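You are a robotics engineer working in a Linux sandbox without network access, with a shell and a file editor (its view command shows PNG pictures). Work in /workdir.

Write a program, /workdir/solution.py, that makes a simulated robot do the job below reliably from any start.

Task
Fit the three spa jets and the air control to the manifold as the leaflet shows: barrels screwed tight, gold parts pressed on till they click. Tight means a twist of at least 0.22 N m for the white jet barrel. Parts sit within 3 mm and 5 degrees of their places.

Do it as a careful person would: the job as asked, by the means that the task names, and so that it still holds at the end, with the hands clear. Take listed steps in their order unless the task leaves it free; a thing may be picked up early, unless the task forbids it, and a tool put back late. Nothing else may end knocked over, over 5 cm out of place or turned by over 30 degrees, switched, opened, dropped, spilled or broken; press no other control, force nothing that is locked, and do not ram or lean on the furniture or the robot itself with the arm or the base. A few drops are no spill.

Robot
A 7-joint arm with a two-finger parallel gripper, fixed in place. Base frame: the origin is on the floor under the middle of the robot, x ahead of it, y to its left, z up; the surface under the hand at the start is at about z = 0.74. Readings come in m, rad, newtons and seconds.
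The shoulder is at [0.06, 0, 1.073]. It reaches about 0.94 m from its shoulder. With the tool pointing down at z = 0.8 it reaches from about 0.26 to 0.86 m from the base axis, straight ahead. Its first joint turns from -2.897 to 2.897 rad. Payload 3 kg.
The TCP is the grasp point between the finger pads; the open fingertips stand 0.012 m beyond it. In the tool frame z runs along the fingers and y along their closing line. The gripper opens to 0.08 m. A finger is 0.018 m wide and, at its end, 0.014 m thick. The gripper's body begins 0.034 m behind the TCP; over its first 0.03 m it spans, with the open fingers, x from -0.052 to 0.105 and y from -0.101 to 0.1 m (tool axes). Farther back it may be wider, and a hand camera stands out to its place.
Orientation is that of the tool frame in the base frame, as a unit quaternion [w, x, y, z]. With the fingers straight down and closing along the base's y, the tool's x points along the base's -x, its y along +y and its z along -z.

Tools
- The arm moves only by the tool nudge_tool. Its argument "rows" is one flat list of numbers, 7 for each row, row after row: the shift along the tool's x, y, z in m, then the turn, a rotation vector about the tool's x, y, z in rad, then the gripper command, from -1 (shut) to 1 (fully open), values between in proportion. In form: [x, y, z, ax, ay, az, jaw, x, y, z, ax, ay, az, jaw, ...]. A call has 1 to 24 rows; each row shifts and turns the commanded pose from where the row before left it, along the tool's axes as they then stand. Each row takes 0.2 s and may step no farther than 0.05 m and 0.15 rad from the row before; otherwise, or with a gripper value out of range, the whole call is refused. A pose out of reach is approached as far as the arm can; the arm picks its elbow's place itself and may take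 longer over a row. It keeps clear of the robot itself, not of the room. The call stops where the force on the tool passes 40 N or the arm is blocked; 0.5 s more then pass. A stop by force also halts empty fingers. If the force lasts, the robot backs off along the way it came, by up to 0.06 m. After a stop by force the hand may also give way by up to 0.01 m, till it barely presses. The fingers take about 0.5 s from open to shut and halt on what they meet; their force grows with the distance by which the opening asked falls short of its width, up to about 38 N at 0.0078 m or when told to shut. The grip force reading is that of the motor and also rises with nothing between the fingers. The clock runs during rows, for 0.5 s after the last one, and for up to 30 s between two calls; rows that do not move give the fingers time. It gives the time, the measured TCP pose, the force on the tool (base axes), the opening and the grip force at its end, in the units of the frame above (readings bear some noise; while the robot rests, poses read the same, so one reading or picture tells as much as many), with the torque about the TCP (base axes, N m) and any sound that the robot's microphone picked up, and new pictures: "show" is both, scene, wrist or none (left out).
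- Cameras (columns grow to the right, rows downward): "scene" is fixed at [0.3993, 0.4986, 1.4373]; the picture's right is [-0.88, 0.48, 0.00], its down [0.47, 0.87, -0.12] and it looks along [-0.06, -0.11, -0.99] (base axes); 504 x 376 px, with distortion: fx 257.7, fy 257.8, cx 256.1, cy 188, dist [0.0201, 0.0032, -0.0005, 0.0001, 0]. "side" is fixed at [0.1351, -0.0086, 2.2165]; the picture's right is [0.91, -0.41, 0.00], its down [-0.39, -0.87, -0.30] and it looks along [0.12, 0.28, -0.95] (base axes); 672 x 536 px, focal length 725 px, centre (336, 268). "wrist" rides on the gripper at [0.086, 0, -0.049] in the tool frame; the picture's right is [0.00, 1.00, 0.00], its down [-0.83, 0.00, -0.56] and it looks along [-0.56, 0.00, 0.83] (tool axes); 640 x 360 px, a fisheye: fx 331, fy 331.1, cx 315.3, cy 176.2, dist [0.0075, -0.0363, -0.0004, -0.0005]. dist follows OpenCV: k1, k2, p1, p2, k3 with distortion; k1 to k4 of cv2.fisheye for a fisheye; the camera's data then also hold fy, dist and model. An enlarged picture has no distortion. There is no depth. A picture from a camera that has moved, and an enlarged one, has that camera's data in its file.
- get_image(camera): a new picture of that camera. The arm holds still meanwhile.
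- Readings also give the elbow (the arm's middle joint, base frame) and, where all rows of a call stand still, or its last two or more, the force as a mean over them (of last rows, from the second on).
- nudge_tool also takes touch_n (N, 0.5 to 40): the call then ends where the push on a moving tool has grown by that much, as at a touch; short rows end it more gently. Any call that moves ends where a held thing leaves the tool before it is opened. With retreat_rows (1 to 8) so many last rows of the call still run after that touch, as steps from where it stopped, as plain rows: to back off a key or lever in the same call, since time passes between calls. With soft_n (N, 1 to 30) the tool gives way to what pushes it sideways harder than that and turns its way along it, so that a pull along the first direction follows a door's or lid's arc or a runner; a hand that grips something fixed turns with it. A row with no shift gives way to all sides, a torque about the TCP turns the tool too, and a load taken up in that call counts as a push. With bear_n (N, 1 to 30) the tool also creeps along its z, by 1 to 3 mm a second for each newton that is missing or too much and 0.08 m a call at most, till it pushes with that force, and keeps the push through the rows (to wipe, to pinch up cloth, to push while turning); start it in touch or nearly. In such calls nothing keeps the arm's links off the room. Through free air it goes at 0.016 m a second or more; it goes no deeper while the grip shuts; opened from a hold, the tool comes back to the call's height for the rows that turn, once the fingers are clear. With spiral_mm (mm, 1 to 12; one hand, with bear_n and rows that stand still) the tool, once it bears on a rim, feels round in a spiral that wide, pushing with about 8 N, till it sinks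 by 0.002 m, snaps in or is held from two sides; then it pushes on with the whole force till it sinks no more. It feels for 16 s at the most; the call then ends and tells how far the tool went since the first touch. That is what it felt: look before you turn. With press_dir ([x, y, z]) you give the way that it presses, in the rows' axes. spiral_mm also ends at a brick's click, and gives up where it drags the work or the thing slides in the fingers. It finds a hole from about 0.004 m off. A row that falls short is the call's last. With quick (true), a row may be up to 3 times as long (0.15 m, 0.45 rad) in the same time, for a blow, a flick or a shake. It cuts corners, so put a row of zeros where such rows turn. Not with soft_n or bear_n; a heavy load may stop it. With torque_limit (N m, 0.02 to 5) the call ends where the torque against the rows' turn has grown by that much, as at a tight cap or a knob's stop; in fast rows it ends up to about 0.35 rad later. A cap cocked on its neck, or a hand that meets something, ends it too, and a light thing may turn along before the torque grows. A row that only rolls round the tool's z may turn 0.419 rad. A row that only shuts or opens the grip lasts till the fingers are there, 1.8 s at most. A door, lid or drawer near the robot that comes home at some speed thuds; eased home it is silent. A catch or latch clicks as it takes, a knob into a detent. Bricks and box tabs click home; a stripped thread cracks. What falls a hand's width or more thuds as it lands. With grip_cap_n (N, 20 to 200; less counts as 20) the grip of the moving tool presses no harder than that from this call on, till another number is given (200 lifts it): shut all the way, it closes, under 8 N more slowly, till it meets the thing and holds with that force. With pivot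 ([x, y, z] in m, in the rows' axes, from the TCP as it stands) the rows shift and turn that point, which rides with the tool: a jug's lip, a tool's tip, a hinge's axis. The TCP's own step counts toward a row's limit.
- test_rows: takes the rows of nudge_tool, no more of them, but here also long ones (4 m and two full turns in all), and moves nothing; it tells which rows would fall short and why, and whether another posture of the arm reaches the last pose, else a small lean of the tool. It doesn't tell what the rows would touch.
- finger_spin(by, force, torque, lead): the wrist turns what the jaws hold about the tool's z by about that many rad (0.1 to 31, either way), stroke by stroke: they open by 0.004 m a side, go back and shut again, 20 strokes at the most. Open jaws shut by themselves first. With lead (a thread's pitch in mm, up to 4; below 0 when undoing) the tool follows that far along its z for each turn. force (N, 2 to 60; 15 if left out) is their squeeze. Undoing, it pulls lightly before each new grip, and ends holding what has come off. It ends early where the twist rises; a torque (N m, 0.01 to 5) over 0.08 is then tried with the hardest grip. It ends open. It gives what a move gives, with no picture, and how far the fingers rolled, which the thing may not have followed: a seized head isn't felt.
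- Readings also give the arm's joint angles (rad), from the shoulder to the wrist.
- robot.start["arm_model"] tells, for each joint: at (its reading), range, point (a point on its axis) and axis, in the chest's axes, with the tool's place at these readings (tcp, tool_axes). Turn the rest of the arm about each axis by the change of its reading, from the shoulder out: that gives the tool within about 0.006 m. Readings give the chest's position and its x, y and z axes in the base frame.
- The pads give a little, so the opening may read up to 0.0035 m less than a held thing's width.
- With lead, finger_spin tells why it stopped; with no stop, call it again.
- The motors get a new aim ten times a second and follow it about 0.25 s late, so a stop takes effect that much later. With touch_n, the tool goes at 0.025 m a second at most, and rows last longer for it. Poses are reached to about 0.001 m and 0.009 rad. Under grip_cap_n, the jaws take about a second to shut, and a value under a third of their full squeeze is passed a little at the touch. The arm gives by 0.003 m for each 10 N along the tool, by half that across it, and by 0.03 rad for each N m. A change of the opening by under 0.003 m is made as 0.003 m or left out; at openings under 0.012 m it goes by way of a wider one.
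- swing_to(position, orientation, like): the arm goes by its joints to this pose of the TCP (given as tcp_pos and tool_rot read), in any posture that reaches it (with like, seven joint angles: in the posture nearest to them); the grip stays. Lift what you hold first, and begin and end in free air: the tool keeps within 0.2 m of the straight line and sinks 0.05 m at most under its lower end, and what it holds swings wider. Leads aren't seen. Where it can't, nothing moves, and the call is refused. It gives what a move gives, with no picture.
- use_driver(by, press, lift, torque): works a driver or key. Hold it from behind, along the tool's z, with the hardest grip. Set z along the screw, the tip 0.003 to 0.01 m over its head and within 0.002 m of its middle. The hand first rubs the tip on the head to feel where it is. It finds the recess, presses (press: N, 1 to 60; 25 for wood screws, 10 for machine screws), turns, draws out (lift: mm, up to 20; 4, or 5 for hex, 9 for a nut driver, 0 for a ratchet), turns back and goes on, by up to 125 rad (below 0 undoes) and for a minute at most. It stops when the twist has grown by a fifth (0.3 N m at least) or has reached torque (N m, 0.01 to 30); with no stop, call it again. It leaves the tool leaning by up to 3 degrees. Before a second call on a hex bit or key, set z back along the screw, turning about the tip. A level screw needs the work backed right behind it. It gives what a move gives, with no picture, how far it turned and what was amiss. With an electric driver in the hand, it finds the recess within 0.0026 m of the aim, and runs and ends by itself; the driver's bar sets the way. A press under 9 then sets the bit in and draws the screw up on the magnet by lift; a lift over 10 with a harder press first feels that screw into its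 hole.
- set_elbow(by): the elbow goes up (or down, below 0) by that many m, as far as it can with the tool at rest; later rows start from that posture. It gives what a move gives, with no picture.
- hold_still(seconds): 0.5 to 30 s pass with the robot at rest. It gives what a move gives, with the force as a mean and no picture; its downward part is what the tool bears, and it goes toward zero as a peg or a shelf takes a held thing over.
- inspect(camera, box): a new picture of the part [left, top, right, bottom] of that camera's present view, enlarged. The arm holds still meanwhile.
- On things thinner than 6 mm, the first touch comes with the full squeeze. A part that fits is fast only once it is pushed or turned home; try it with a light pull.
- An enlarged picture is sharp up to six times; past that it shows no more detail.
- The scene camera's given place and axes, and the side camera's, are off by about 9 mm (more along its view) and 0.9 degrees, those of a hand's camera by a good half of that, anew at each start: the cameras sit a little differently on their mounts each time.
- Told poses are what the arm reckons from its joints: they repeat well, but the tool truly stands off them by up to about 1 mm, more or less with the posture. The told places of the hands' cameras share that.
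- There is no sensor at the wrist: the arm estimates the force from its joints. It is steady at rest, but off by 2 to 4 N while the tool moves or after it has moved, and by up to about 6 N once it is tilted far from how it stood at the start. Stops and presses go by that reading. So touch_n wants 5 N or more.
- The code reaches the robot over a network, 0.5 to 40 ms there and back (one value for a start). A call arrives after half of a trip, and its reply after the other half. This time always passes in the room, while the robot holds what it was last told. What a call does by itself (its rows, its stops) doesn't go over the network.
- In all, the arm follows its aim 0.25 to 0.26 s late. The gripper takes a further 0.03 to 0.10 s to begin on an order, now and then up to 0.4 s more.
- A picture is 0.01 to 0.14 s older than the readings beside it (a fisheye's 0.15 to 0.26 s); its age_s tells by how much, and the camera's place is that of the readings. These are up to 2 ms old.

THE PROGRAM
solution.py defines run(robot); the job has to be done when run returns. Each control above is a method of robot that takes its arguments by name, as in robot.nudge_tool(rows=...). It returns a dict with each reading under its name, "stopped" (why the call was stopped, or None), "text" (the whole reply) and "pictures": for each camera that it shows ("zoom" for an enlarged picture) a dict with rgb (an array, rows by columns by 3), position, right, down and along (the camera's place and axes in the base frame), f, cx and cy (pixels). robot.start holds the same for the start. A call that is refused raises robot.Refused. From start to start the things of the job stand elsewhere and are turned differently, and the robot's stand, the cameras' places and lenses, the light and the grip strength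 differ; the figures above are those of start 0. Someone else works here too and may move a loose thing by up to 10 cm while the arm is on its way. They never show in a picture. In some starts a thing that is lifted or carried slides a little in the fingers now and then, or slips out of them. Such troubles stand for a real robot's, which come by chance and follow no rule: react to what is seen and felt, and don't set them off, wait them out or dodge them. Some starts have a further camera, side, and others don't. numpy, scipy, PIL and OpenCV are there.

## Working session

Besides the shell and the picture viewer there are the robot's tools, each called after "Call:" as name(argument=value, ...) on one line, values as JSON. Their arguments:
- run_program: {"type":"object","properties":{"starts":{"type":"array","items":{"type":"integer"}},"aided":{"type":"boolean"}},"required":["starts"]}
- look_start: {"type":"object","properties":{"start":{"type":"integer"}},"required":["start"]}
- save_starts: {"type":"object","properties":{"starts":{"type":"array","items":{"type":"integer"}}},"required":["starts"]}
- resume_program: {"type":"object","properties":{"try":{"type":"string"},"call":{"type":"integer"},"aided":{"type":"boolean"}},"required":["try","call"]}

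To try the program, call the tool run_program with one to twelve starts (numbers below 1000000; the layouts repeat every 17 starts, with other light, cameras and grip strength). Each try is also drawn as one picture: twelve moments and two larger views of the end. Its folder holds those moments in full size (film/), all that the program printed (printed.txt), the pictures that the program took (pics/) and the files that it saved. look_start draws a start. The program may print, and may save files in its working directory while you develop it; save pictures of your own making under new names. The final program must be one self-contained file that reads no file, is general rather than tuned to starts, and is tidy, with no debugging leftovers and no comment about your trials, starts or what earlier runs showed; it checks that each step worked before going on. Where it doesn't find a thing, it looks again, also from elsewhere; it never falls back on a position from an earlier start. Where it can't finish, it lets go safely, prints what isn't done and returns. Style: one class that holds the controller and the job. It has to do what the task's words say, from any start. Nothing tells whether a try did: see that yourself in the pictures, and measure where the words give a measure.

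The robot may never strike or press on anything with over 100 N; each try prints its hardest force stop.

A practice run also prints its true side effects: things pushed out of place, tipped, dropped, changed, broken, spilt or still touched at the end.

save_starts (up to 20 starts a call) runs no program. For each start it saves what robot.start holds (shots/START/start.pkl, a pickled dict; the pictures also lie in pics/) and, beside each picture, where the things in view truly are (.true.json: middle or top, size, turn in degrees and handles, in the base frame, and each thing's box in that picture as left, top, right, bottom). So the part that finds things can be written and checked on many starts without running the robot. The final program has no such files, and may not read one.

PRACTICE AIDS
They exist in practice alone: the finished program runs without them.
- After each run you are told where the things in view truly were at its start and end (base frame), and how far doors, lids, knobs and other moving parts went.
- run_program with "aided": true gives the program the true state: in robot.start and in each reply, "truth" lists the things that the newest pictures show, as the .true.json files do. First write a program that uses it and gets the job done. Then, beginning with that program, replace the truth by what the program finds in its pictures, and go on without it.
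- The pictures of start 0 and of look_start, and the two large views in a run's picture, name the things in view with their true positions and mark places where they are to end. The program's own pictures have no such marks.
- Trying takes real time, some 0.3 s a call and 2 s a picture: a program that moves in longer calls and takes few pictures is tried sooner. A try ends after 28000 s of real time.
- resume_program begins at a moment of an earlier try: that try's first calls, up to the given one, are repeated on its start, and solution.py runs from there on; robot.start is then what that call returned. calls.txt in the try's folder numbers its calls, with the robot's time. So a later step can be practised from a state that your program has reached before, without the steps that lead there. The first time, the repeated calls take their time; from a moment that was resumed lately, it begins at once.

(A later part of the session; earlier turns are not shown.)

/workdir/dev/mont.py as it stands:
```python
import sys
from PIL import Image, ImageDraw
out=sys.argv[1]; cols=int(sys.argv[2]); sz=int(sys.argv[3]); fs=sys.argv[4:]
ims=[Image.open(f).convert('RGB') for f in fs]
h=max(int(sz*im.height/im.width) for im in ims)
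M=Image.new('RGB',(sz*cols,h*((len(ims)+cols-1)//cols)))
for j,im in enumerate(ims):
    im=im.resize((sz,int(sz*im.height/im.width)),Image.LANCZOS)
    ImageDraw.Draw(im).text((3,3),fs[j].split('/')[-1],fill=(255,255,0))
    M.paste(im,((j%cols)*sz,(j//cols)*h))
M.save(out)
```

View /workdir/runs/064_start81/film.png

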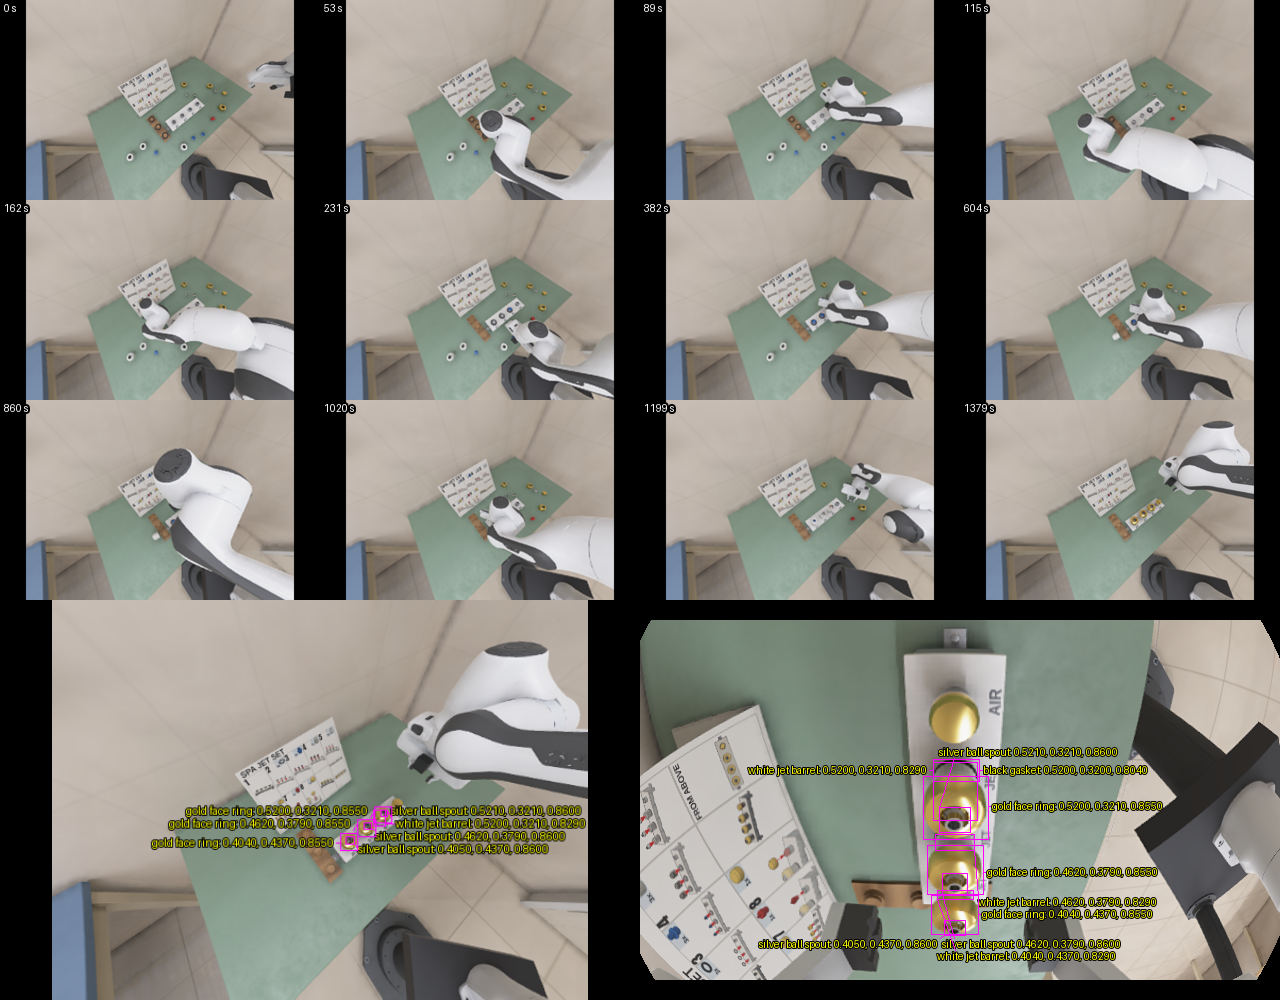

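```bash
cd /workdir; python3 - <<'EOF'
from PIL import Image, ImageDraw
M=Image.new('RGB',(4*400,3*360))
for j,s in enumerate(range(70,82)):
    im=Image.open(f'runs/064_start{s}/film.png').convert('RGB').crop((760,620,1160,980))
    ImageDraw.Draw(im).text((3,3),str(s),fill=(255,0,0))
    M.paste(im,((j%4)*400,(j//4)*360))
M.save('dev/ends64.png')
EOF
for s in $(seq 70 81); do cmp solution.py runs/064_start$s/solution.py; done; grep -n "open(\|import " solution.py; grep -n -i "truth\|start [0-9]\|trial\|debug" solution.py; python3 -m pyflakes solution.py 2>&1 | head
```

```text
6:from contextlib import suppress
7:from functools import partial
8:from itertools import product
9:from types import SimpleNamespace as Record
11:import cv2
12:import numpy as np
13:from scipy.optimize import least_squares
14:from scipy.spatial.transform import Rotation
python3.13: No module named pyflakes
```

View /workdir/dev/ends64.png

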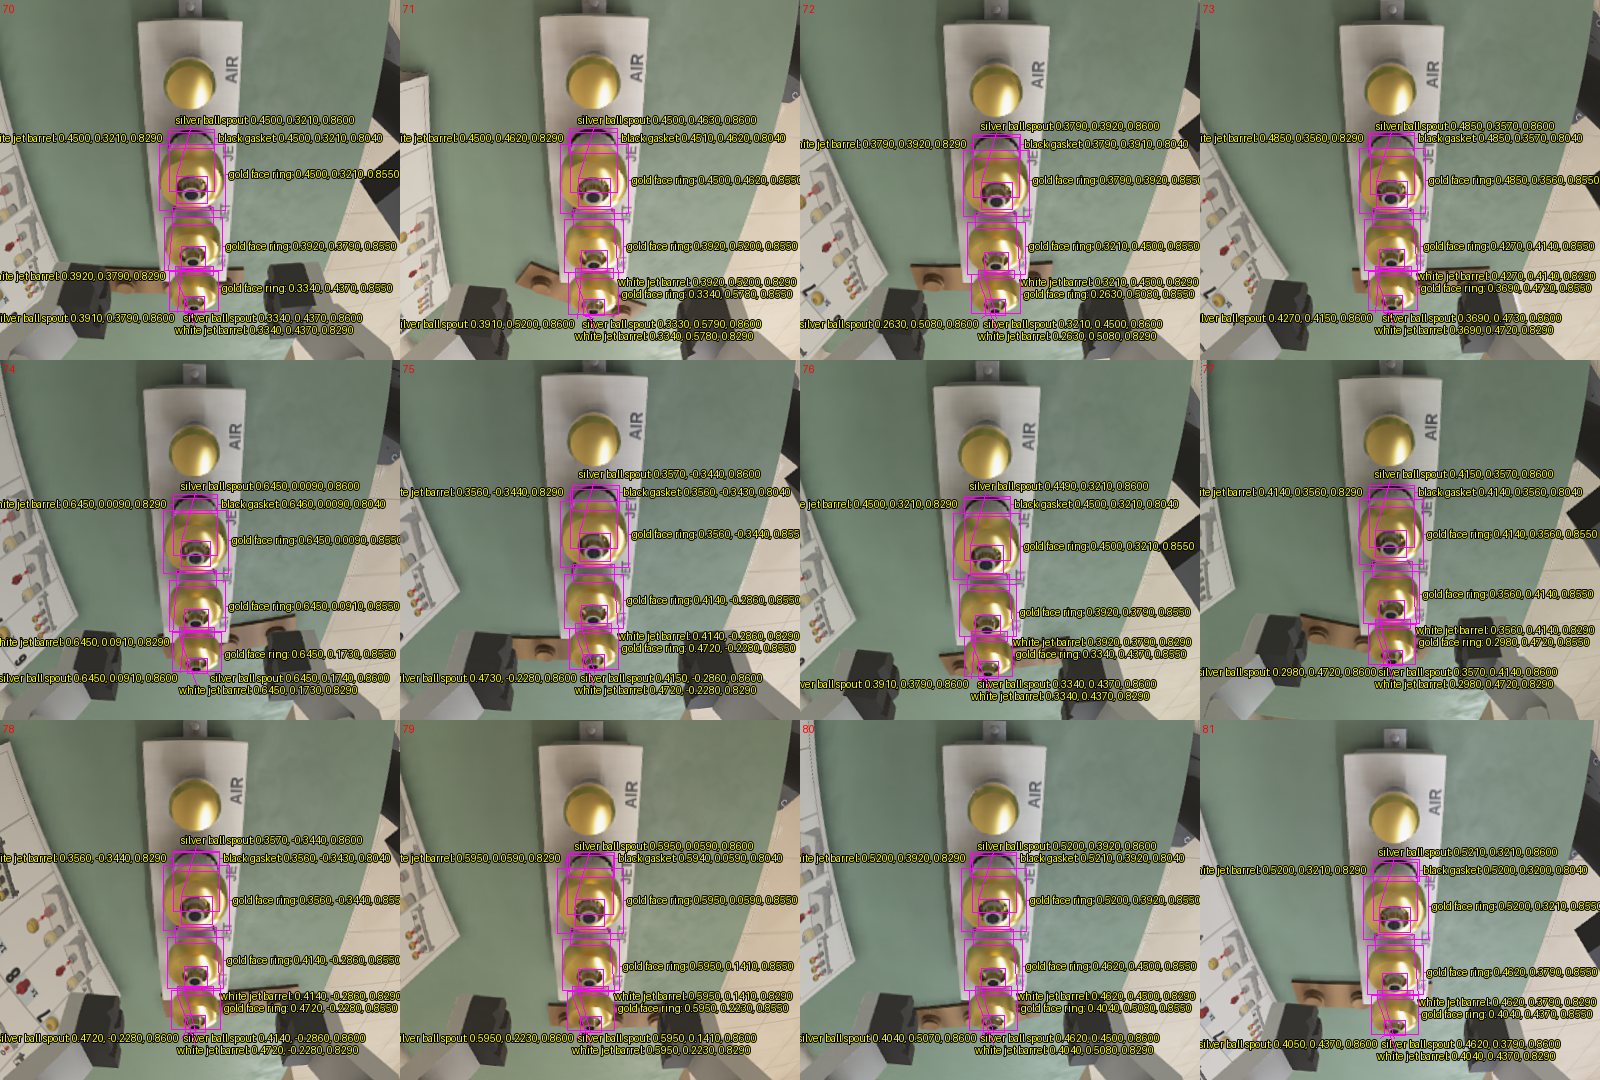

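Call:
run_program(starts=[82,83,84,85,86,87,88,89,90,91,92,93])

```text
start 82: the program ran to its end; ended at 863 s after 371 calls; force stops 0; side effects: none; picture: runs/065_start82/film.png
truly, at the start (base frame, m): black gasket middle [0.17, 0.46, 0.76], turned -45.0 degrees; blue nozzle middle [0.151, 0.542, 0.754], turned 99.0 degrees; silver ball spout middle [0.661, 0.249, 0.756], turned -169.0 degrees; black gasket middle [0.226, 0.516, 0.76], turned -45.0 degrees; blue nozzle middle [0.197, 0.678, 0.754], turned -174.0 degrees; silver ball spout middle [0.392, 0.269, 0.756], turned -162.0 degrees; black gasket middle [0.283, 0.573, 0.76], turned -45.0 degrees; blue nozzle middle [0.167, 0.623, 0.754], turned -76.0 degrees; silver ball spout middle [0.536, 0.019, 0.756], turned 74.0 degrees; red air spool middle [0.661, 0.031, 0.76], turned -131.0 degrees; white jet barrel middle [0.294, 0.33, 0.763], turned -71.0 degrees; gold face ring middle [0.724, 0.3, 0.752], turned 105.0 degrees; white jet barrel middle [0.182, 0.344, 0.763], turned 147.0 degrees; gold face ring middle [0.396, 0.157, 0.752], turned -169.0 degrees; white jet barrel middle [0.412, 0.479, 0.763], turned 75.0 degrees; gold face ring middle [0.524, 0.45, 0.752], turned -54.0 degrees
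truly, at the end (base frame, m): black gasket middle [0.333, 0.437, 0.804], turned -39.0 degrees; blue nozzle middle [0.45, 0.321, 0.824], turned 99.0 degrees; silver ball spout middle [0.391, 0.379, 0.86], turned -169.0 degrees; black gasket middle [0.45, 0.321, 0.804], turned -40.0 degrees; blue nozzle middle [0.334, 0.437, 0.824], turned -173.0 degrees; silver ball spout middle [0.45, 0.322, 0.86], turned -73.0 degrees; black gasket middle [0.392, 0.379, 0.804], turned -39.0 degrees; blue nozzle middle [0.392, 0.379, 0.824], turned -76.0 degrees; silver ball spout middle [0.334, 0.437, 0.86], turned 74.0 degrees; red air spool middle [0.508, 0.263, 0.826], turned -130.0 degrees; white jet barrel middle [0.45, 0.321, 0.829], turned -3.0 degrees; gold face ring middle [0.334, 0.437, 0.855], turned 105.0 degrees; white jet barrel middle [0.334, 0.437, 0.829], turned 133.0 degrees; gold face ring middle [0.392, 0.379, 0.855], turned -130.0 degrees; white jet barrel middle [0.392, 0.379, 0.829], turned -20.0 degrees; gold face ring middle [0.45, 0.321, 0.855], turned 6.0 degrees
The gasket for port 4: the gasket is no longer where it was.
All parts are fitted.

start 83: the program ran to its end; ended at 896 s after 402 calls; force stops 1, the hardest at 40 N; side effects: none; picture: runs/065_start83/film.png
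truly, at the start (base frame, m): black gasket middle [0.214, 0.606, 0.76], turned -58.0 degrees; blue nozzle middle [0.463, 0.461, 0.754], turned -4.0 degrees; silver ball spout middle [0.344, 0.401, 0.756], turned 147.0 degrees; black gasket middle [0.282, 0.648, 0.76], turned -58.0 degrees; blue nozzle middle [0.132, 0.683, 0.754], turned -11.0 degrees; silver ball spout middle [0.489, 0.544, 0.756], turned 2.0 degrees; black gasket middle [0.35, 0.69, 0.76], turned -58.0 degrees; blue nozzle middle [0.235, 0.452, 0.754], turned -117.0 degrees; silver ball spout middle [0.867, 0.24, 0.756], turned 52.0 degrees; red air spool middle [0.685, -0.013, 0.76], turned -101.0 degrees; white jet barrel middle [0.161, 0.752, 0.763], turned 145.0 degrees; gold face ring middle [0.443, 0.2, 0.752], turned -31.0 degrees; white jet barrel middle [0.041, 0.747, 0.763], turned 57.0 degrees; gold face ring middle [0.603, 0.355, 0.752], turned 79.0 degrees; white jet barrel middle [0.053, 0.623, 0.763], turned -95.0 degrees; gold face ring middle [0.789, 0.263, 0.752], turned -111.0 degrees
truly, at the end (base frame, m): black gasket middle [0.391, 0.451, 0.804], turned -52.0 degrees; blue nozzle middle [0.449, 0.392, 0.824], turned -94.0 degrees; silver ball spout middle [0.45, 0.392, 0.86], turned -133.0 degrees; black gasket middle [0.45, 0.392, 0.804], turned -58.0 degrees; blue nozzle middle [0.334, 0.508, 0.824], turned -11.0 degrees; silver ball spout middle [0.392, 0.45, 0.86], turned 2.0 degrees; black gasket middle [0.333, 0.508, 0.804], turned -59.0 degrees; blue nozzle middle [0.392, 0.45, 0.824], turned -156.0 degrees; silver ball spout middle [0.334, 0.508, 0.86], turned 32.0 degrees; red air spool middle [0.508, 0.334, 0.826], turned -101.0 degrees; white jet barrel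 middle [0.392, 0.45, 0.829], turned 114.0 degrees; gold face ring middle [0.392, 0.45, 0.855], turned 0.0 degrees; white jet barrel middle [0.334, 0.508, 0.829], turned 43.0 degrees; gold face ring middle [0.45, 0.392, 0.855], turned 170.0 degrees; white jet barrel middle [0.45, 0.392, 0.829], turned -107.0 degrees; gold face ring middle [0.334, 0.508, 0.855], turned -112.0 degrees
The gasket for port 3: the gasket doesn't sit right.
All parts are fitted.

start 84: the program ran to its end; ended at 876 s after 372 calls; force stops 0; side effects: none; picture: runs/065_start84/film.png
truly, at the start (base frame, m): black gasket middle [0.106, 0.525, 0.76], turned -32.0 degrees; blue nozzle middle [0.063, 0.686, 0.754], turned -21.0 degrees; silver ball spout middle [0.307, 0.361, 0.756], turned 68.0 degrees; black gasket middle [0.148, 0.592, 0.76], turned -32.0 degrees; blue nozzle middle [0.148, 0.398, 0.754], turned -60.0 degrees; silver ball spout middle [0.353, 0.217, 0.756], turned -130.0 degrees; black gasket middle [0.191, 0.66, 0.76], turned -32.0 degrees; blue nozzle middle [-0.099, 0.679, 0.754], turned 48.0 degrees; silver ball spout middle [0.442, 0.188, 0.756], turned 82.0 degrees; red air spool middle [0.328, 0.268, 0.76], turned 94.0 degrees; white jet barrel middle [0.011, 0.62, 0.763], turned 154.0 degrees; gold face ring middle [0.577, 0.291, 0.752], turned 163.0 degrees; white jet barrel middle [0.184, 0.463, 0.763], turned 28.0 degrees; gold face ring middle [0.652, 0.162, 0.752], turned -75.0 degrees; white jet barrel middle [0.097, 0.795, 0.763], turned 98.0 degrees; gold face ring middle [0.627, 0.019, 0.752], turned -109.0 degrees
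truly, at the end (base frame, m): black gasket middle [0.379, 0.391, 0.804], turned 159.0 degrees; blue nozzle middle [0.321, 0.45, 0.824], turned -21.0 degrees; silver ball spout middle [0.38, 0.392, 0.86], turned 168.0 degrees; black gasket middle [0.321, 0.45, 0.804], turned 158.0 degrees; blue nozzle middle [0.379, 0.392, 0.824], turned -39.0 degrees; silver ball spout middle [0.321, 0.45, 0.86], turned -130.0 degrees; black gasket middle [0.264, 0.508, 0.804], turned 22.0 degrees; blue nozzle middle [0.263, 0.508, 0.824], turned 51.0 degrees; silver ball spout middle [0.264, 0.508, 0.86], turned 82.0 degrees; red air spool middle [0.438, 0.334, 0.826], turned 164.0 degrees; white jet barrel middle [0.321, 0.45, 0.829], turned 139.0 degrees; gold face ring middle [0.379, 0.392, 0.855], turned 162.0 degrees; white jet barrel middle [0.379, 0.392, 0.829], turned 103.0 degrees; gold face ring middle [0.321, 0.45, 0.855], turned -74.0 degrees; white jet barrel middle [0.263, 0.508, 0.829], turned 85.0 degrees; gold face ring middle [0.263, 0.508, 0.855], turned -109.0 degrees
All parts are fitted.

start 85: the program ran to its end; ended at 850 s after 371 calls; force stops 0; side effects: none; picture: runs/065_start85/film.png
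truly, at the start (base frame, m): black gasket middle [0.207, 0.348, 0.76], turned -15.0 degrees; blue nozzle middle [0.062, 0.459, 0.754], turned -35.0 degrees; silver ball spout middle [0.665, 0.045, 0.756], turned -129.0 degrees; black gasket middle [0.228, 0.425, 0.76], turned -15.0 degrees; blue nozzle middle [0.431, 0.459, 0.754], turned -23.0 degrees; silver ball spout middle [0.631, -0.072, 0.756], turned -118.0 degrees; black gasket middle [0.248, 0.503, 0.76], turned -15.0 degrees; blue nozzle middle [0.305, 0.612, 0.754], turned 34.0 degrees; silver ball spout middle [0.547, 0.434, 0.756], turned -144.0 degrees; red air spool middle [0.773, 0.301, 0.76], turned 47.0 degrees; white jet barrel middle [0.097, 0.676, 0.763], turned -88.0 degrees; gold face ring middle [0.354, 0.234, 0.752], turned 128.0 degrees; white jet barrel middle [0.003, 0.575, 0.763], turned -66.0 degrees; gold face ring middle [0.467, 0.166, 0.752], turned -51.0 degrees; white jet barrel middle [0.152, 0.759, 0.763], turned -80.0 degrees; gold face ring middle [0.783, 0.158, 0.752], turned 145.0 degrees
truly, at the end (base frame, m): black gasket middle [0.449, 0.322, 0.804], turned -5.0 degrees; blue nozzle middle [0.334, 0.437, 0.824], turned -35.0 degrees; silver ball spout middle [0.392, 0.379, 0.86], turned -129.0 degrees; black gasket middle [0.392, 0.38, 0.804], turned -14.0 degrees; blue nozzle middle [0.45, 0.321, 0.824], turned -113.0 degrees; silver ball spout middle [0.334, 0.437, 0.86], turned -119.0 degrees; black gasket middle [0.335, 0.437, 0.804], turned -27.0 degrees; blue nozzle middle [0.392, 0.38, 0.824], turned 33.0 degrees; silver ball spout middle [0.45, 0.321, 0.86], turned 175.0 degrees; red air spool middle [0.508, 0.263, 0.826], turned 47.0 degrees; white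 jet barrel middle [0.45, 0.321, 0.829], turned -105.0 degrees; gold face ring middle [0.45, 0.321, 0.855], turned -162.0 degrees; white jet barrel middle [0.392, 0.379, 0.829], turned -79.0 degrees; gold face ring middle [0.392, 0.379, 0.855], turned 9.0 degrees; white jet barrel middle [0.334, 0.437, 0.829], turned -93.0 degrees; gold face ring middle [0.334, 0.437, 0.855], turned 145.0 degrees
All parts are fitted.

start 86: the program ran to its end; ended at 947 s after 413 calls; force stops 2, the hardest at 40 N; side effects: none; picture: runs/065_start86/film.png
truly, at the start (base frame, m): black gasket middle [0.2, 0.467, 0.76], turned -53.0 degrees; blue nozzle middle [0.084, 0.524, 0.754], turned 55.0 degrees; silver ball spout middle [0.773, 0.064, 0.756], turned 147.0 degrees; black gasket middle [0.264, 0.515, 0.76], turned -53.0 degrees; blue nozzle middle [0.375, 0.273, 0.754], turned -33.0 degrees; silver ball spout middle [0.691, 0.05, 0.756], turned 85.0 degrees; black gasket middle [0.327, 0.563, 0.76], turned -53.0 degrees; blue nozzle middle [0.15, 0.654, 0.754], turned 88.0 degrees; silver ball spout middle [0.696, 0.254, 0.756], turned -73.0 degrees; red air spool middle [0.736, -0.109, 0.76], turned 164.0 degrees; white jet barrel middle [0.317, 0.35, 0.763], turned -107.0 degrees; gold face ring middle [0.562, 0.07, 0.752], turned 161.0 degrees; white jet barrel middle [0.477, 0.471, 0.763], turned -7.0 degrees; gold face ring middle [0.326, 0.224, 0.752], turned 155.0 degrees; white jet barrel middle [0.027, 0.637, 0.763], turned -173.0 degrees; gold face ring middle [0.608, 0.358, 0.752], turned 142.0 degrees
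truly, at the end (base frame, m): black gasket middle [0.369, 0.401, 0.804], turned -50.0 degrees; blue nozzle middle [0.427, 0.343, 0.824], turned 55.0 degrees; silver ball spout middle [0.369, 0.402, 0.86], turned 147.0 degrees; black gasket middle [0.485, 0.285, 0.804], turned 58.0 degrees; blue nozzle middle [0.485, 0.285, 0.824], turned 57.0 degrees; silver ball spout middle [0.427, 0.343, 0.86], turned 85.0 degrees; black gasket middle [0.427, 0.344, 0.804], turned -60.0 degrees; blue nozzle middle [0.369, 0.402, 0.824], turned 86.0 degrees; silver ball spout middle [0.486, 0.285, 0.86], turned -53.0 degrees; red air spool middle [0.543, 0.228, 0.826], turned 168.0 degrees; white jet barrel middle [0.485, 0.286, 0.829], turned -32.0 degrees; gold face ring middle [0.369, 0.402, 0.855], turned 160.0 degrees; white jet barrel middle [0.427, 0.344, 0.829], turned 41.0 degrees; gold face ring middle [0.427, 0.344, 0.855], turned 116.0 degrees; white jet barrel middle [0.369, 0.402, 0.829], turned 174.0 degrees; gold face ring middle [0.485, 0.286, 0.855], turned -148.0 degrees
The gasket for port 4: the fingers missed the gasket.
All parts are fitted.

start 87: the program ran to its end; ended at 855 s after 360 calls; force stops 1, the hardest at 40 N; side effects: none; picture: runs/065_start87/film.png
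truly, at the start (base frame, m): black gasket middle [0.218, 0.488, 0.76], turned -46.0 degrees; blue nozzle middle [0.272, 0.4, 0.754], turned 146.0 degrees; silver ball spout middle [0.668, 0.0, 0.756], turned -32.0 degrees; black gasket middle [0.275, 0.544, 0.76], turned -46.0 degrees; blue nozzle middle [0.388, 0.502, 0.754], turned -66.0 degrees; silver ball spout middle [0.621, 0.285, 0.756], turned -159.0 degrees; black gasket middle [0.332, 0.6, 0.76], turned -46.0 degrees; blue nozzle middle [0.127, 0.368, 0.754], turned 70.0 degrees; silver ball spout middle [0.426, 0.454, 0.756], turned -127.0 degrees; red air spool middle [0.702, 0.29, 0.76], turned 14.0 degrees; white jet barrel middle [0.294, 0.734, 0.763], turned 74.0 degrees; gold face ring middle [0.506, 0.065, 0.752], turned 56.0 degrees; white jet barrel middle [0.306, 0.248, 0.763], turned -92.0 degrees; gold face ring middle [0.749, 0.07, 0.752], turned -16.0 degrees; white jet barrel middle [0.094, 0.553, 0.763], turned 67.0 degrees; gold face ring middle [0.48, 0.392, 0.752], turned -153.0 degrees
truly, at the end (base frame, m): black gasket middle [0.392, 0.38, 0.804], turned -35.0 degrees; blue nozzle middle [0.392, 0.379, 0.824], turned -123.0 degrees; silver ball spout middle [0.334, 0.437, 0.86], turned -32.0 degrees; black gasket middle [0.45, 0.321, 0.804], turned -62.0 degrees; blue nozzle middle [0.45, 0.321, 0.824], turned -156.0 degrees; silver ball spout middle [0.391, 0.379, 0.86], turned -159.0 degrees; black gasket middle [0.334, 0.437, 0.804], turned -104.0 degrees; blue nozzle middle [0.334, 0.438, 0.824], turned 71.0 degrees; silver ball spout middle [0.449, 0.321, 0.86], turned 128.0 degrees; red air spool middle [0.508, 0.263, 0.826], turned 13.0 degrees; white jet barrel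 middle [0.334, 0.437, 0.829], turned 64.0 degrees; gold face ring middle [0.392, 0.379, 0.855], turned 56.0 degrees; white jet barrel middle [0.45, 0.321, 0.829], turned -144.0 degrees; gold face ring middle [0.334, 0.437, 0.855], turned -16.0 degrees; white jet barrel middle [0.392, 0.379, 0.829], turned 54.0 degrees; gold face ring middle [0.45, 0.321, 0.855], turned 121.0 degrees
All parts are fitted.

start 88: the program ran to its end; ended at 861 s after 380 calls; force stops 2, the hardest at 42 N; side effects: none; picture: runs/065_start88/film.png
truly, at the start (base frame, m): black gasket middle [0.156, 0.683, 0.76], turned -77.0 degrees; blue nozzle middle [0.137, 0.803, 0.754], turned -143.0 degrees; silver ball spout middle [0.547, 0.113, 0.756], turned -139.0 degrees; black gasket middle [0.234, 0.702, 0.76], turned -77.0 degrees; blue nozzle middle [0.298, 0.52, 0.754], turned -1.0 degrees; silver ball spout middle [0.461, 0.221, 0.756], turned 134.0 degrees; black gasket middle [0.312, 0.72, 0.76], turned -77.0 degrees; blue nozzle middle [0.388, 0.434, 0.754], turned -125.0 degrees; silver ball spout middle [0.358, 0.393, 0.756], turned 122.0 degrees; red air spool middle [0.555, 0.283, 0.76], turned -117.0 degrees; white jet barrel middle [0.038, 0.753, 0.763], turned 163.0 degrees; gold face ring middle [0.727, 0.164, 0.752], turned -166.0 degrees; white jet barrel middle [0.07, 0.592, 0.763], turned -87.0 degrees; gold face ring middle [0.57, 0.513, 0.752], turned 173.0 degrees; white jet barrel middle [0.392, 0.656, 0.763], turned -40.0 degrees; gold face ring middle [0.737, 0.43, 0.752], turned -4.0 degrees
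truly, at the end (base frame, m): black gasket middle [0.334, 0.579, 0.804], turned -76.0 degrees; blue nozzle middle [0.334, 0.579, 0.824], turned -143.0 degrees; silver ball spout middle [0.334, 0.578, 0.86], turned -141.0 degrees; black gasket middle [0.392, 0.519, 0.804], turned -81.0 degrees; silver ball spout middle [0.392, 0.521, 0.86], turned 134.0 degrees; black gasket middle [0.449, 0.463, 0.804], turned -51.0 degrees; blue nozzle middle [0.45, 0.463, 0.824], turned -29.0 degrees; silver ball spout middle [0.45, 0.463, 0.86], turned 172.0 degrees; red air spool middle [0.508, 0.405, 0.826], turned -117.0 degrees; white jet barrel middle [0.334, 0.578, 0.829], turned 150.0 degrees; gold face ring middle [0.334, 0.578, 0.855], turned -166.0 degrees; white jet barrel middle [0.392, 0.52, 0.829], turned -106.0 degrees; gold face ring middle [0.45, 0.462, 0.855], turned -97.0 degrees; white jet barrel middle [0.45, 0.462, 0.829], turned -137.0 degrees; gold face ring middle [0.392, 0.52, 0.855], turned -25.0 degrees; gold air knob middle [0.508, 0.405, 0.846], turned 133.0 degrees
All parts are fitted.

start 89: the program ran to its end; ended at 958 s after 445 calls; force stops 2, the hardest at 40 N; side effects: none; picture: runs/065_start89/film.png
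truly, at the start (base frame, m): black gasket middle [0.149, 0.538, 0.76], turned -42.0 degrees; blue nozzle middle [0.37, 0.588, 0.754], turned 64.0 degrees; silver ball spout middle [0.521, 0.127, 0.756], turned -97.0 degrees; black gasket middle [0.203, 0.598, 0.76], turned -42.0 degrees; blue nozzle middle [-0.109, 0.615, 0.754], turned 30.0 degrees; silver ball spout middle [0.606, 0.242, 0.756], turned 76.0 degrees; black gasket middle [0.257, 0.657, 0.76], turned -42.0 degrees; blue nozzle middle [0.108, 0.809, 0.754], turned -163.0 degrees; silver ball spout middle [0.741, 0.229, 0.756], turned 26.0 degrees; red air spool middle [0.536, 0.278, 0.76], turned -4.0 degrees; white jet barrel middle [-0.047, 0.653, 0.763], turned -25.0 degrees; gold face ring middle [0.414, 0.465, 0.752], turned 105.0 degrees; white jet barrel middle [0.077, 0.747, 0.763], turned -30.0 degrees; gold face ring middle [0.393, 0.247, 0.752], turned -90.0 degrees; white jet barrel middle [0.024, 0.572, 0.763], turned 179.0 degrees; gold face ring middle [0.656, 0.33, 0.752], turned -88.0 degrees
truly, at the end (base frame, m): black gasket middle [0.322, 0.45, 0.804], turned -38.0 degrees; blue nozzle middle [0.379, 0.392, 0.824], turned 124.0 degrees; silver ball spout middle [0.321, 0.45, 0.86], turned -97.0 degrees; black gasket middle [0.379, 0.392, 0.804], turned -41.0 degrees; blue nozzle middle [0.263, 0.507, 0.824], turned 10.0 degrees; silver ball spout middle [0.379, 0.392, 0.86], turned 76.0 degrees; black gasket middle [0.264, 0.509, 0.804], turned -11.0 degrees; blue nozzle middle [0.322, 0.45, 0.824], turned -133.0 degrees; silver ball spout middle [0.263, 0.508, 0.86], turned 28.0 degrees; red air spool middle [0.437, 0.334, 0.826], turned -4.0 degrees; white jet barrel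 middle [0.263, 0.508, 0.829], turned -37.0 degrees; gold face ring middle [0.379, 0.392, 0.855], turned 14.0 degrees; white jet barrel middle [0.321, 0.45, 0.829], turned -45.0 degrees; gold face ring middle [0.321, 0.45, 0.855], turned -10.0 degrees; white jet barrel middle [0.379, 0.392, 0.829], turned 153.0 degrees; gold face ring middle [0.263, 0.508, 0.855], turned -88.0 degrees
The gasket for port 2: the gasket stayed on its peg.
The barrel for port 2: the barrel had shifted in the fingers.
All parts are fitted.

start 90: the program ran to its end; ended at 923 s after 416 calls; force stops 3, the hardest at 44 N; side effects: none; picture: runs/065_start90/film.png
truly, at the start (base frame, m): black gasket middle [0.192, 0.47, 0.76], turned -45.0 degrees; blue nozzle middle [0.362, 0.333, 0.754], turned -37.0 degrees; silver ball spout middle [0.638, -0.026, 0.756], turned 114.0 degrees; black gasket middle [0.248, 0.527, 0.76], turned -45.0 degrees; blue nozzle middle [0.125, 0.539, 0.754], turned -34.0 degrees; silver ball spout middle [0.324, 0.295, 0.756], turned -83.0 degrees; black gasket middle [0.305, 0.583, 0.76], turned -45.0 degrees; blue nozzle middle [0.417, 0.56, 0.754], turned -113.0 degrees; silver ball spout middle [0.569, 0.059, 0.756], turned -42.0 degrees; red air spool middle [0.658, 0.268, 0.76], turned 131.0 degrees; white jet barrel middle [0.029, 0.602, 0.763], turned -140.0 degrees; gold face ring middle [0.77, 0.148, 0.752], turned 117.0 degrees; white jet barrel middle [0.238, 0.844, 0.763], turned -142.0 degrees; gold face ring middle [0.599, 0.167, 0.752], turned 118.0 degrees; white jet barrel middle [0.225, 0.632, 0.763], turned 54.0 degrees; gold face ring middle [0.694, 0.034, 0.752], turned 164.0 degrees
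truly, at the end (base frame, m): black gasket middle [0.369, 0.473, 0.804], turned 111.0 degrees; blue nozzle middle [0.485, 0.356, 0.824], turned 43.0 degrees; silver ball spout middle [0.369, 0.473, 0.86], turned 114.0 degrees; black gasket middle [0.427, 0.415, 0.804], turned -31.0 degrees; blue nozzle middle [0.369, 0.473, 0.824], turned -34.0 degrees; silver ball spout middle [0.485, 0.356, 0.86], turned -83.0 degrees; black gasket middle [0.484, 0.356, 0.804], turned -54.0 degrees; blue nozzle middle [0.428, 0.414, 0.824], turned 167.0 degrees; silver ball spout middle [0.427, 0.414, 0.86], turned -41.0 degrees; red air spool middle [0.543, 0.299, 0.826], turned 131.0 degrees; white jet barrel middle [0.427, 0.414, 0.829], turned -152.0 degrees; gold face ring middle [0.427, 0.414, 0.855], turned 117.0 degrees; white jet barrel middle [0.369, 0.472, 0.829], turned -63.0 degrees; gold face ring middle [0.485, 0.356, 0.855], turned 119.0 degrees; white jet barrel middle [0.485, 0.356, 0.829], turned 43.0 degrees; gold face ring middle [0.369, 0.472, 0.855], turned 164.0 degrees
All parts are fitted.

start 91: the program ran to its end; ended at 909 s after 407 calls; force stops 2, the hardest at 45 N; side effects: none; picture: runs/065_start91/film.png
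truly, at the start (base frame, m): black gasket middle [0.513, 0.266, 0.76], turned -79.0 degrees; blue nozzle middle [0.771, 0.459, 0.754], turned 20.0 degrees; silver ball spout middle [0.496, -0.466, 0.756], turned -26.0 degrees; black gasket middle [0.592, 0.281, 0.76], turned -79.0 degrees; blue nozzle middle [0.671, 0.6, 0.754], turned -171.0 degrees; silver ball spout middle [0.809, -0.442, 0.756], turned -52.0 degrees; black gasket middle [0.67, 0.297, 0.76], turned -79.0 degrees; blue nozzle middle [0.499, 0.382, 0.754], turned -139.0 degrees; silver ball spout middle [0.744, -0.174, 0.756], turned -100.0 degrees; red air spool middle [0.696, -0.354, 0.76], turned 98.0 degrees; white jet barrel middle [0.719, 0.391, 0.763], turned -17.0 degrees; gold face ring middle [0.526, -0.041, 0.752], turned 56.0 degrees; white jet barrel middle [0.533, 0.474, 0.763], turned 36.0 degrees; gold face ring middle [0.619, -0.218, 0.752], turned 98.0 degrees; white jet barrel middle [0.879, 0.293, 0.763], turned -32.0 degrees; gold face ring middle [0.509, -0.341, 0.752], turned -115.0 degrees
truly, at the end (base frame, m): black gasket middle [0.645, 0.173, 0.804], turned -76.0 degrees; blue nozzle middle [0.645, 0.091, 0.824], turned 90.0 degrees; silver ball spout middle [0.646, 0.173, 0.86], turned -26.0 degrees; black gasket middle [0.645, 0.009, 0.804], turned -98.0 degrees; blue nozzle middle [0.645, 0.173, 0.824], turned -141.0 degrees; silver ball spout middle [0.645, 0.091, 0.86], turned -83.0 degrees; black gasket middle [0.644, 0.091, 0.804], turned -69.0 degrees; blue nozzle middle [0.645, 0.009, 0.824], turned -139.0 degrees; silver ball spout middle [0.645, 0.009, 0.86], turned -100.0 degrees; red air spool middle [0.645, -0.073, 0.826], turned 98.0 degrees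; white jet barrel middle [0.645, 0.091, 0.829], turned -25.0 degrees; gold face ring middle [0.645, 0.009, 0.855], turned 126.0 degrees; white jet barrel middle [0.645, 0.173, 0.829], turned 23.0 degrees; gold face ring middle [0.645, 0.091, 0.855], turned 98.0 degrees; white jet barrel middle [0.645, 0.009, 0.829], turned -45.0 degrees; gold face ring middle [0.645, 0.173, 0.855], turned -115.0 degrees
All parts are fitted.

start 92: the program ran to its end; ended at 841 s after 362 calls; force stops 0; side effects: none; picture: runs/065_start92/film.png
truly, at the start (base frame, m): black gasket middle [0.575, -0.127, 0.76], turned -132.0 degrees; blue nozzle middle [0.36, -0.135, 0.754], turned 26.0 degrees; silver ball spout middle [0.259, -0.361, 0.756], turned -19.0 degrees; black gasket middle [0.635, -0.181, 0.76], turned -132.0 degrees; blue nozzle middle [0.505, -0.069, 0.754], turned -51.0 degrees; silver ball spout middle [0.451, -0.366, 0.756], turned -70.0 degrees; black gasket middle [0.694, -0.234, 0.76], turned -132.0 degrees; blue nozzle middle [0.538, -0.319, 0.754], turned 121.0 degrees; silver ball spout middle [0.35, -0.447, 0.756], turned 88.0 degrees; red air spool middle [0.079, -0.555, 0.76], turned -169.0 degrees; white jet barrel middle [0.411, -0.181, 0.763], turned 72.0 degrees; gold face ring middle [0.048, -0.486, 0.752], turned -146.0 degrees; white jet barrel middle [0.665, -0.039, 0.763], turned 10.0 degrees; gold face ring middle [0.176, -0.327, 0.752], turned 135.0 degrees; white jet barrel middle [0.849, -0.152, 0.763], turned 100.0 degrees; gold face ring middle [0.146, -0.698, 0.752], turned -162.0 degrees
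truly, at the end (base frame, m): black gasket middle [0.357, -0.343, 0.804], turned -8.0 degrees; blue nozzle middle [0.414, -0.286, 0.824], turned -24.0 degrees; silver ball spout middle [0.414, -0.286, 0.86], turned 71.0 degrees; black gasket middle [0.414, -0.286, 0.804], turned -68.0 degrees; blue nozzle middle [0.473, -0.228, 0.824], turned -52.0 degrees; silver ball spout middle [0.356, -0.344, 0.86], turned -150.0 degrees; black gasket middle [0.472, -0.228, 0.804], turned -128.0 degrees; blue nozzle middle [0.356, -0.344, 0.824], turned 51.0 degrees; silver ball spout middle [0.472, -0.228, 0.86], turned -2.0 degrees; red air spool middle [0.298, -0.402, 0.826], turned -170.0 degrees; white jet barrel middle [0.356, -0.344, 0.829], turned 153.0 degrees; gold face ring middle [0.414, -0.286, 0.855], turned -156.0 degrees; white jet barrel middle [0.414, -0.286, 0.829], turned -4.0 degrees; gold face ring middle [0.356, -0.344, 0.855], turned 175.0 degrees; white jet barrel middle [0.472, -0.228, 0.829], turned 86.0 degrees; gold face ring middle [0.472, -0.228, 0.855], turned -162.0 degrees
All parts are fitted.

start 93: the program ran to its end; ended at 880 s after 389 calls; force stops 1, the hardest at 40 N; side effects: none; picture: runs/065_start93/film.png
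truly, at the start (base frame, m): black gasket middle [0.157, 0.462, 0.76], turned -32.0 degrees; blue nozzle middle [-0.045, 0.646, 0.754], turned 68.0 degrees; silver ball spout middle [0.598, -0.088, 0.756], turned 149.0 degrees; black gasket middle [0.199, 0.529, 0.76], turned -32.0 degrees; blue nozzle middle [0.282, 0.365, 0.754], turned 114.0 degrees; silver ball spout middle [0.743, 0.054, 0.756], turned 124.0 degrees; black gasket middle [0.242, 0.597, 0.76], turned -32.0 degrees; blue nozzle middle [0.198, 0.376, 0.754], turned -122.0 degrees; silver ball spout middle [0.378, 0.219, 0.756], turned -83.0 degrees; red air spool middle [0.587, 0.063, 0.76], turned 114.0 degrees; white jet barrel middle [0.318, 0.671, 0.763], turned 74.0 degrees; gold face ring middle [0.685, -0.069, 0.752], turned 11.0 degrees; white jet barrel middle [0.124, 0.614, 0.763], turned 56.0 degrees; gold face ring middle [0.655, 0.245, 0.752], turned 4.0 degrees; white jet barrel middle [0.225, 0.735, 0.763], turned -4.0 degrees; gold face ring middle [0.657, 0.11, 0.752], turned 140.0 degrees
truly, at the end (base frame, m): black gasket middle [0.45, 0.321, 0.804], turned -31.0 degrees; blue nozzle middle [0.334, 0.437, 0.824], turned 69.0 degrees; silver ball spout middle [0.333, 0.437, 0.86], turned 149.0 degrees; black gasket middle [0.391, 0.379, 0.804], turned -33.0 degrees; blue nozzle middle [0.45, 0.321, 0.824], turned -157.0 degrees; silver ball spout middle [0.391, 0.379, 0.86], turned 124.0 degrees; black gasket middle [0.334, 0.437, 0.804], turned -30.0 degrees; blue nozzle middle [0.392, 0.38, 0.824], turned -142.0 degrees; silver ball spout middle [0.45, 0.321, 0.86], turned -63.0 degrees; red air spool middle [0.508, 0.263, 0.826], turned 114.0 degrees; white jet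 barrel middle [0.45, 0.321, 0.829], turned 65.0 degrees; gold face ring middle [0.334, 0.437, 0.855], turned 11.0 degrees; white jet barrel middle [0.392, 0.379, 0.829], turned 41.0 degrees; gold face ring middle [0.45, 0.321, 0.855], turned 3.0 degrees; white jet barrel middle [0.334, 0.437, 0.829], turned -18.0 degrees; gold face ring middle [0.392, 0.379, 0.855], turned 130.0 degrees
The gasket for port 3: the gasket doesn't sit right.
All parts are fitted.
```

```bash
cd /workdir; python3 - <<'EOF'
from PIL import Image, ImageDraw
M=Image.new('RGB',(4*400,3*360))
for j,s in enumerate(range(82,94)):
    im=Image.open(f'runs/065_start{s}/film.png').convert('RGB').crop((760,620,1160,980))
    ImageDraw.Draw(im).text((3,3),str(s),fill=(255,0,0))
    M.paste(im,((j%4)*400,(j//4)*360))
M.save('dev/ends65.png')
EOF
ls runs/065_start88/pics | grep png | tr '\n' ' '; ls runs/065_start88/film; for s in $(seq 82 93); do cmp solution.py runs/065_start$s/solution.py; done
```

```text
000_scene.png 000_side.png 000_wrist.png 004_zoom.png 006_zoom.png 009_zoom.png 011_zoom.png 014_zoom.png 016_zoom.png 018_zoom.png 021_zoom.png 025_zoom.png 027_zoom.png 031_zoom.png 033_zoom.png 047_zoom.png 050_zoom.png 057_zoom.png 060_zoom.png 067_zoom.png 076_zoom.png 079_zoom.png 081_zoom.png 098_zoom.png 101_zoom.png 108_zoom.png 110_zoom.png 117_zoom.png 126_zoom.png 128_zoom.png 131_zoom.png 141_zoom.png 143_zoom.png 150_zoom.png 152_zoom.png 159_zoom.png 167_zoom.png 170_zoom.png 172_zoom.png 178_zoom.png 184_zoom.png 187_zoom.png 189_zoom.png 194_zoom.png 201_zoom.png 203_zoom.png 205_zoom.png 211_zoom.png 217_zoom.png 220_zoom.png 222_zoom.png 227_zoom.png 234_zoom.png 243_zoom.png 245_zoom.png 247_zoom.png 253_zoom.png 259_zoom.png 268_zoom.png 270_zoom.png 272_zoom.png 277_zoom.png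 285_zoom.png 294_zoom.png 296_zoom.png 298_zoom.png 303_zoom.png 309_zoom.png 311_zoom.png 314_zoom.png 319_zoom.png 325_zoom.png 327_zoom.png 329_zoom.png 335_zoom.png 343_zoom.png 345_zoom.png 347_zoom.png 352_zoom.png 361_zoom.png 363_zoom.png 369_zoom.png 377_zoom.png 379_zoom.png 386_zoom.png 396_zoom.png 398_zoom.png 403_zoom.png 409_zoom.png 412_zoom.png 414_zoom.png 419_zoom.png 00_0s.png
01_30s.png
02_72s.png
03_106s.png
04_134s.png
05_170s.png
06_217s.png
07_271s.png
08_373s.png
09_557s.png
10_715s.png
11_861s.png
```

View /workdir/dev/ends65.png

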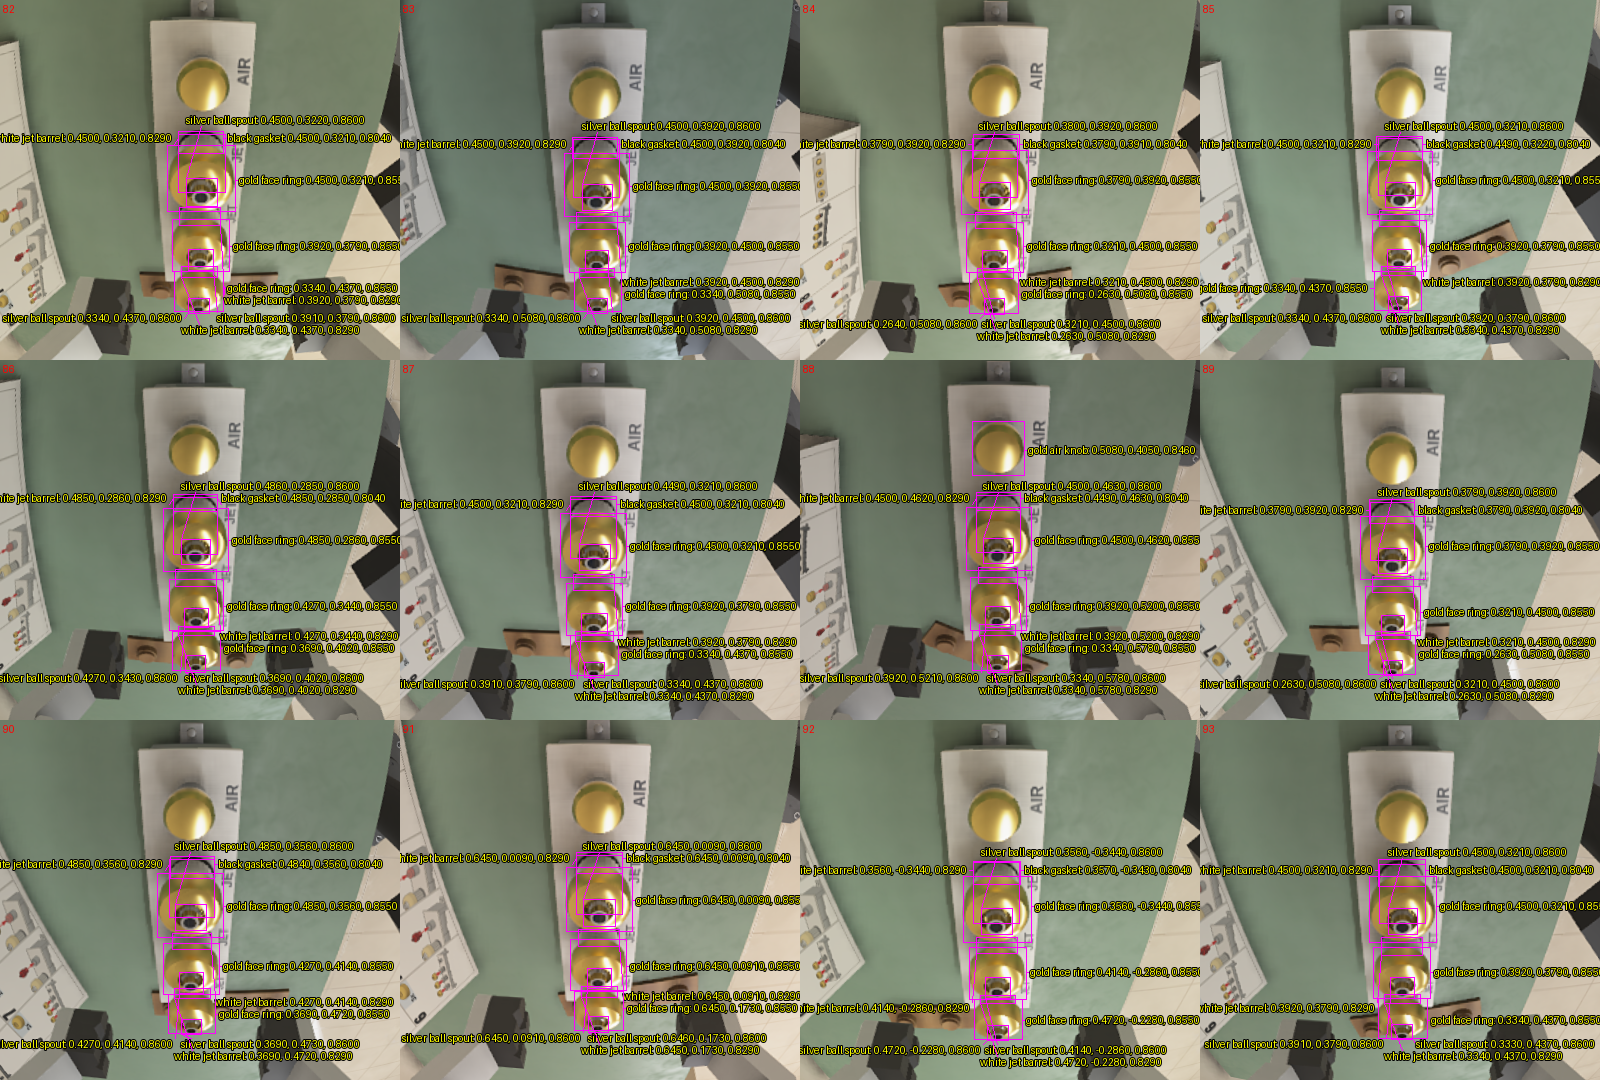

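```bash
cd /workdir/runs/065_start88/pics; python3 ../../../dev/mont.py ../../../dev/n88.png 4 330 178_zoom.png 184_zoom.png 194_zoom.png 201_zoom.png 211_zoom.png 217_zoom.png 227_zoom.png 234_zoom.png
```

```text
(no output)
```

View /workdir/dev/n88.png

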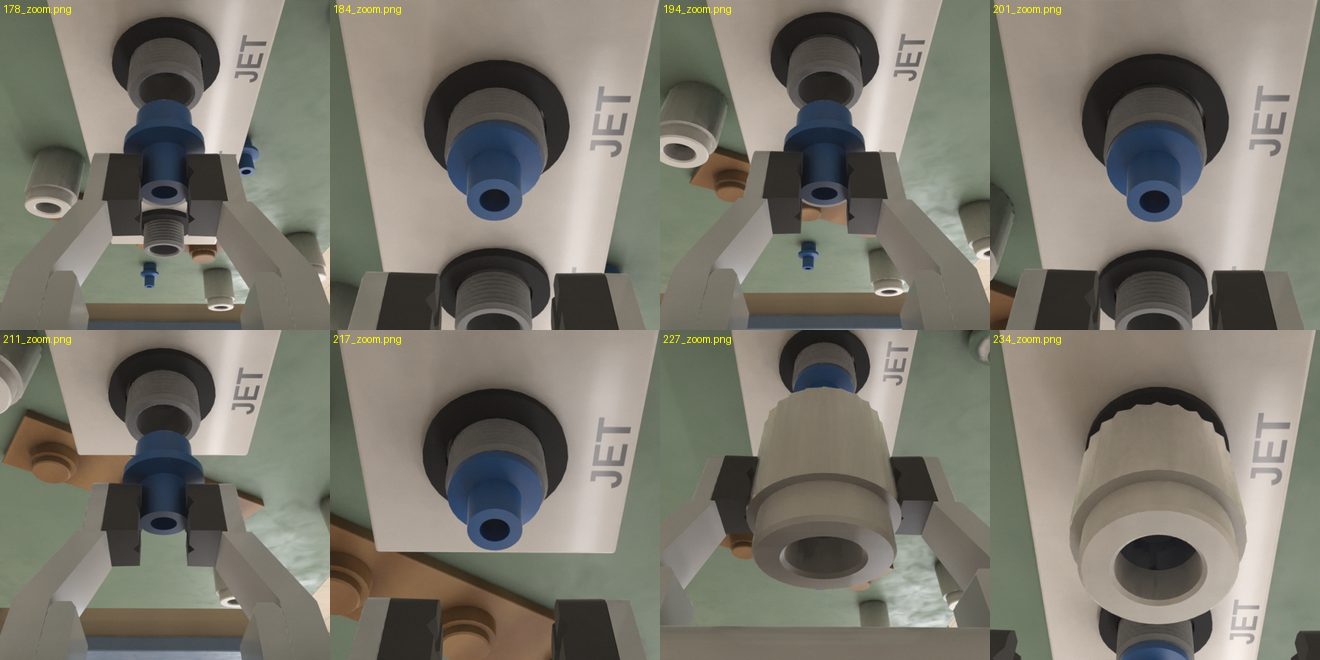

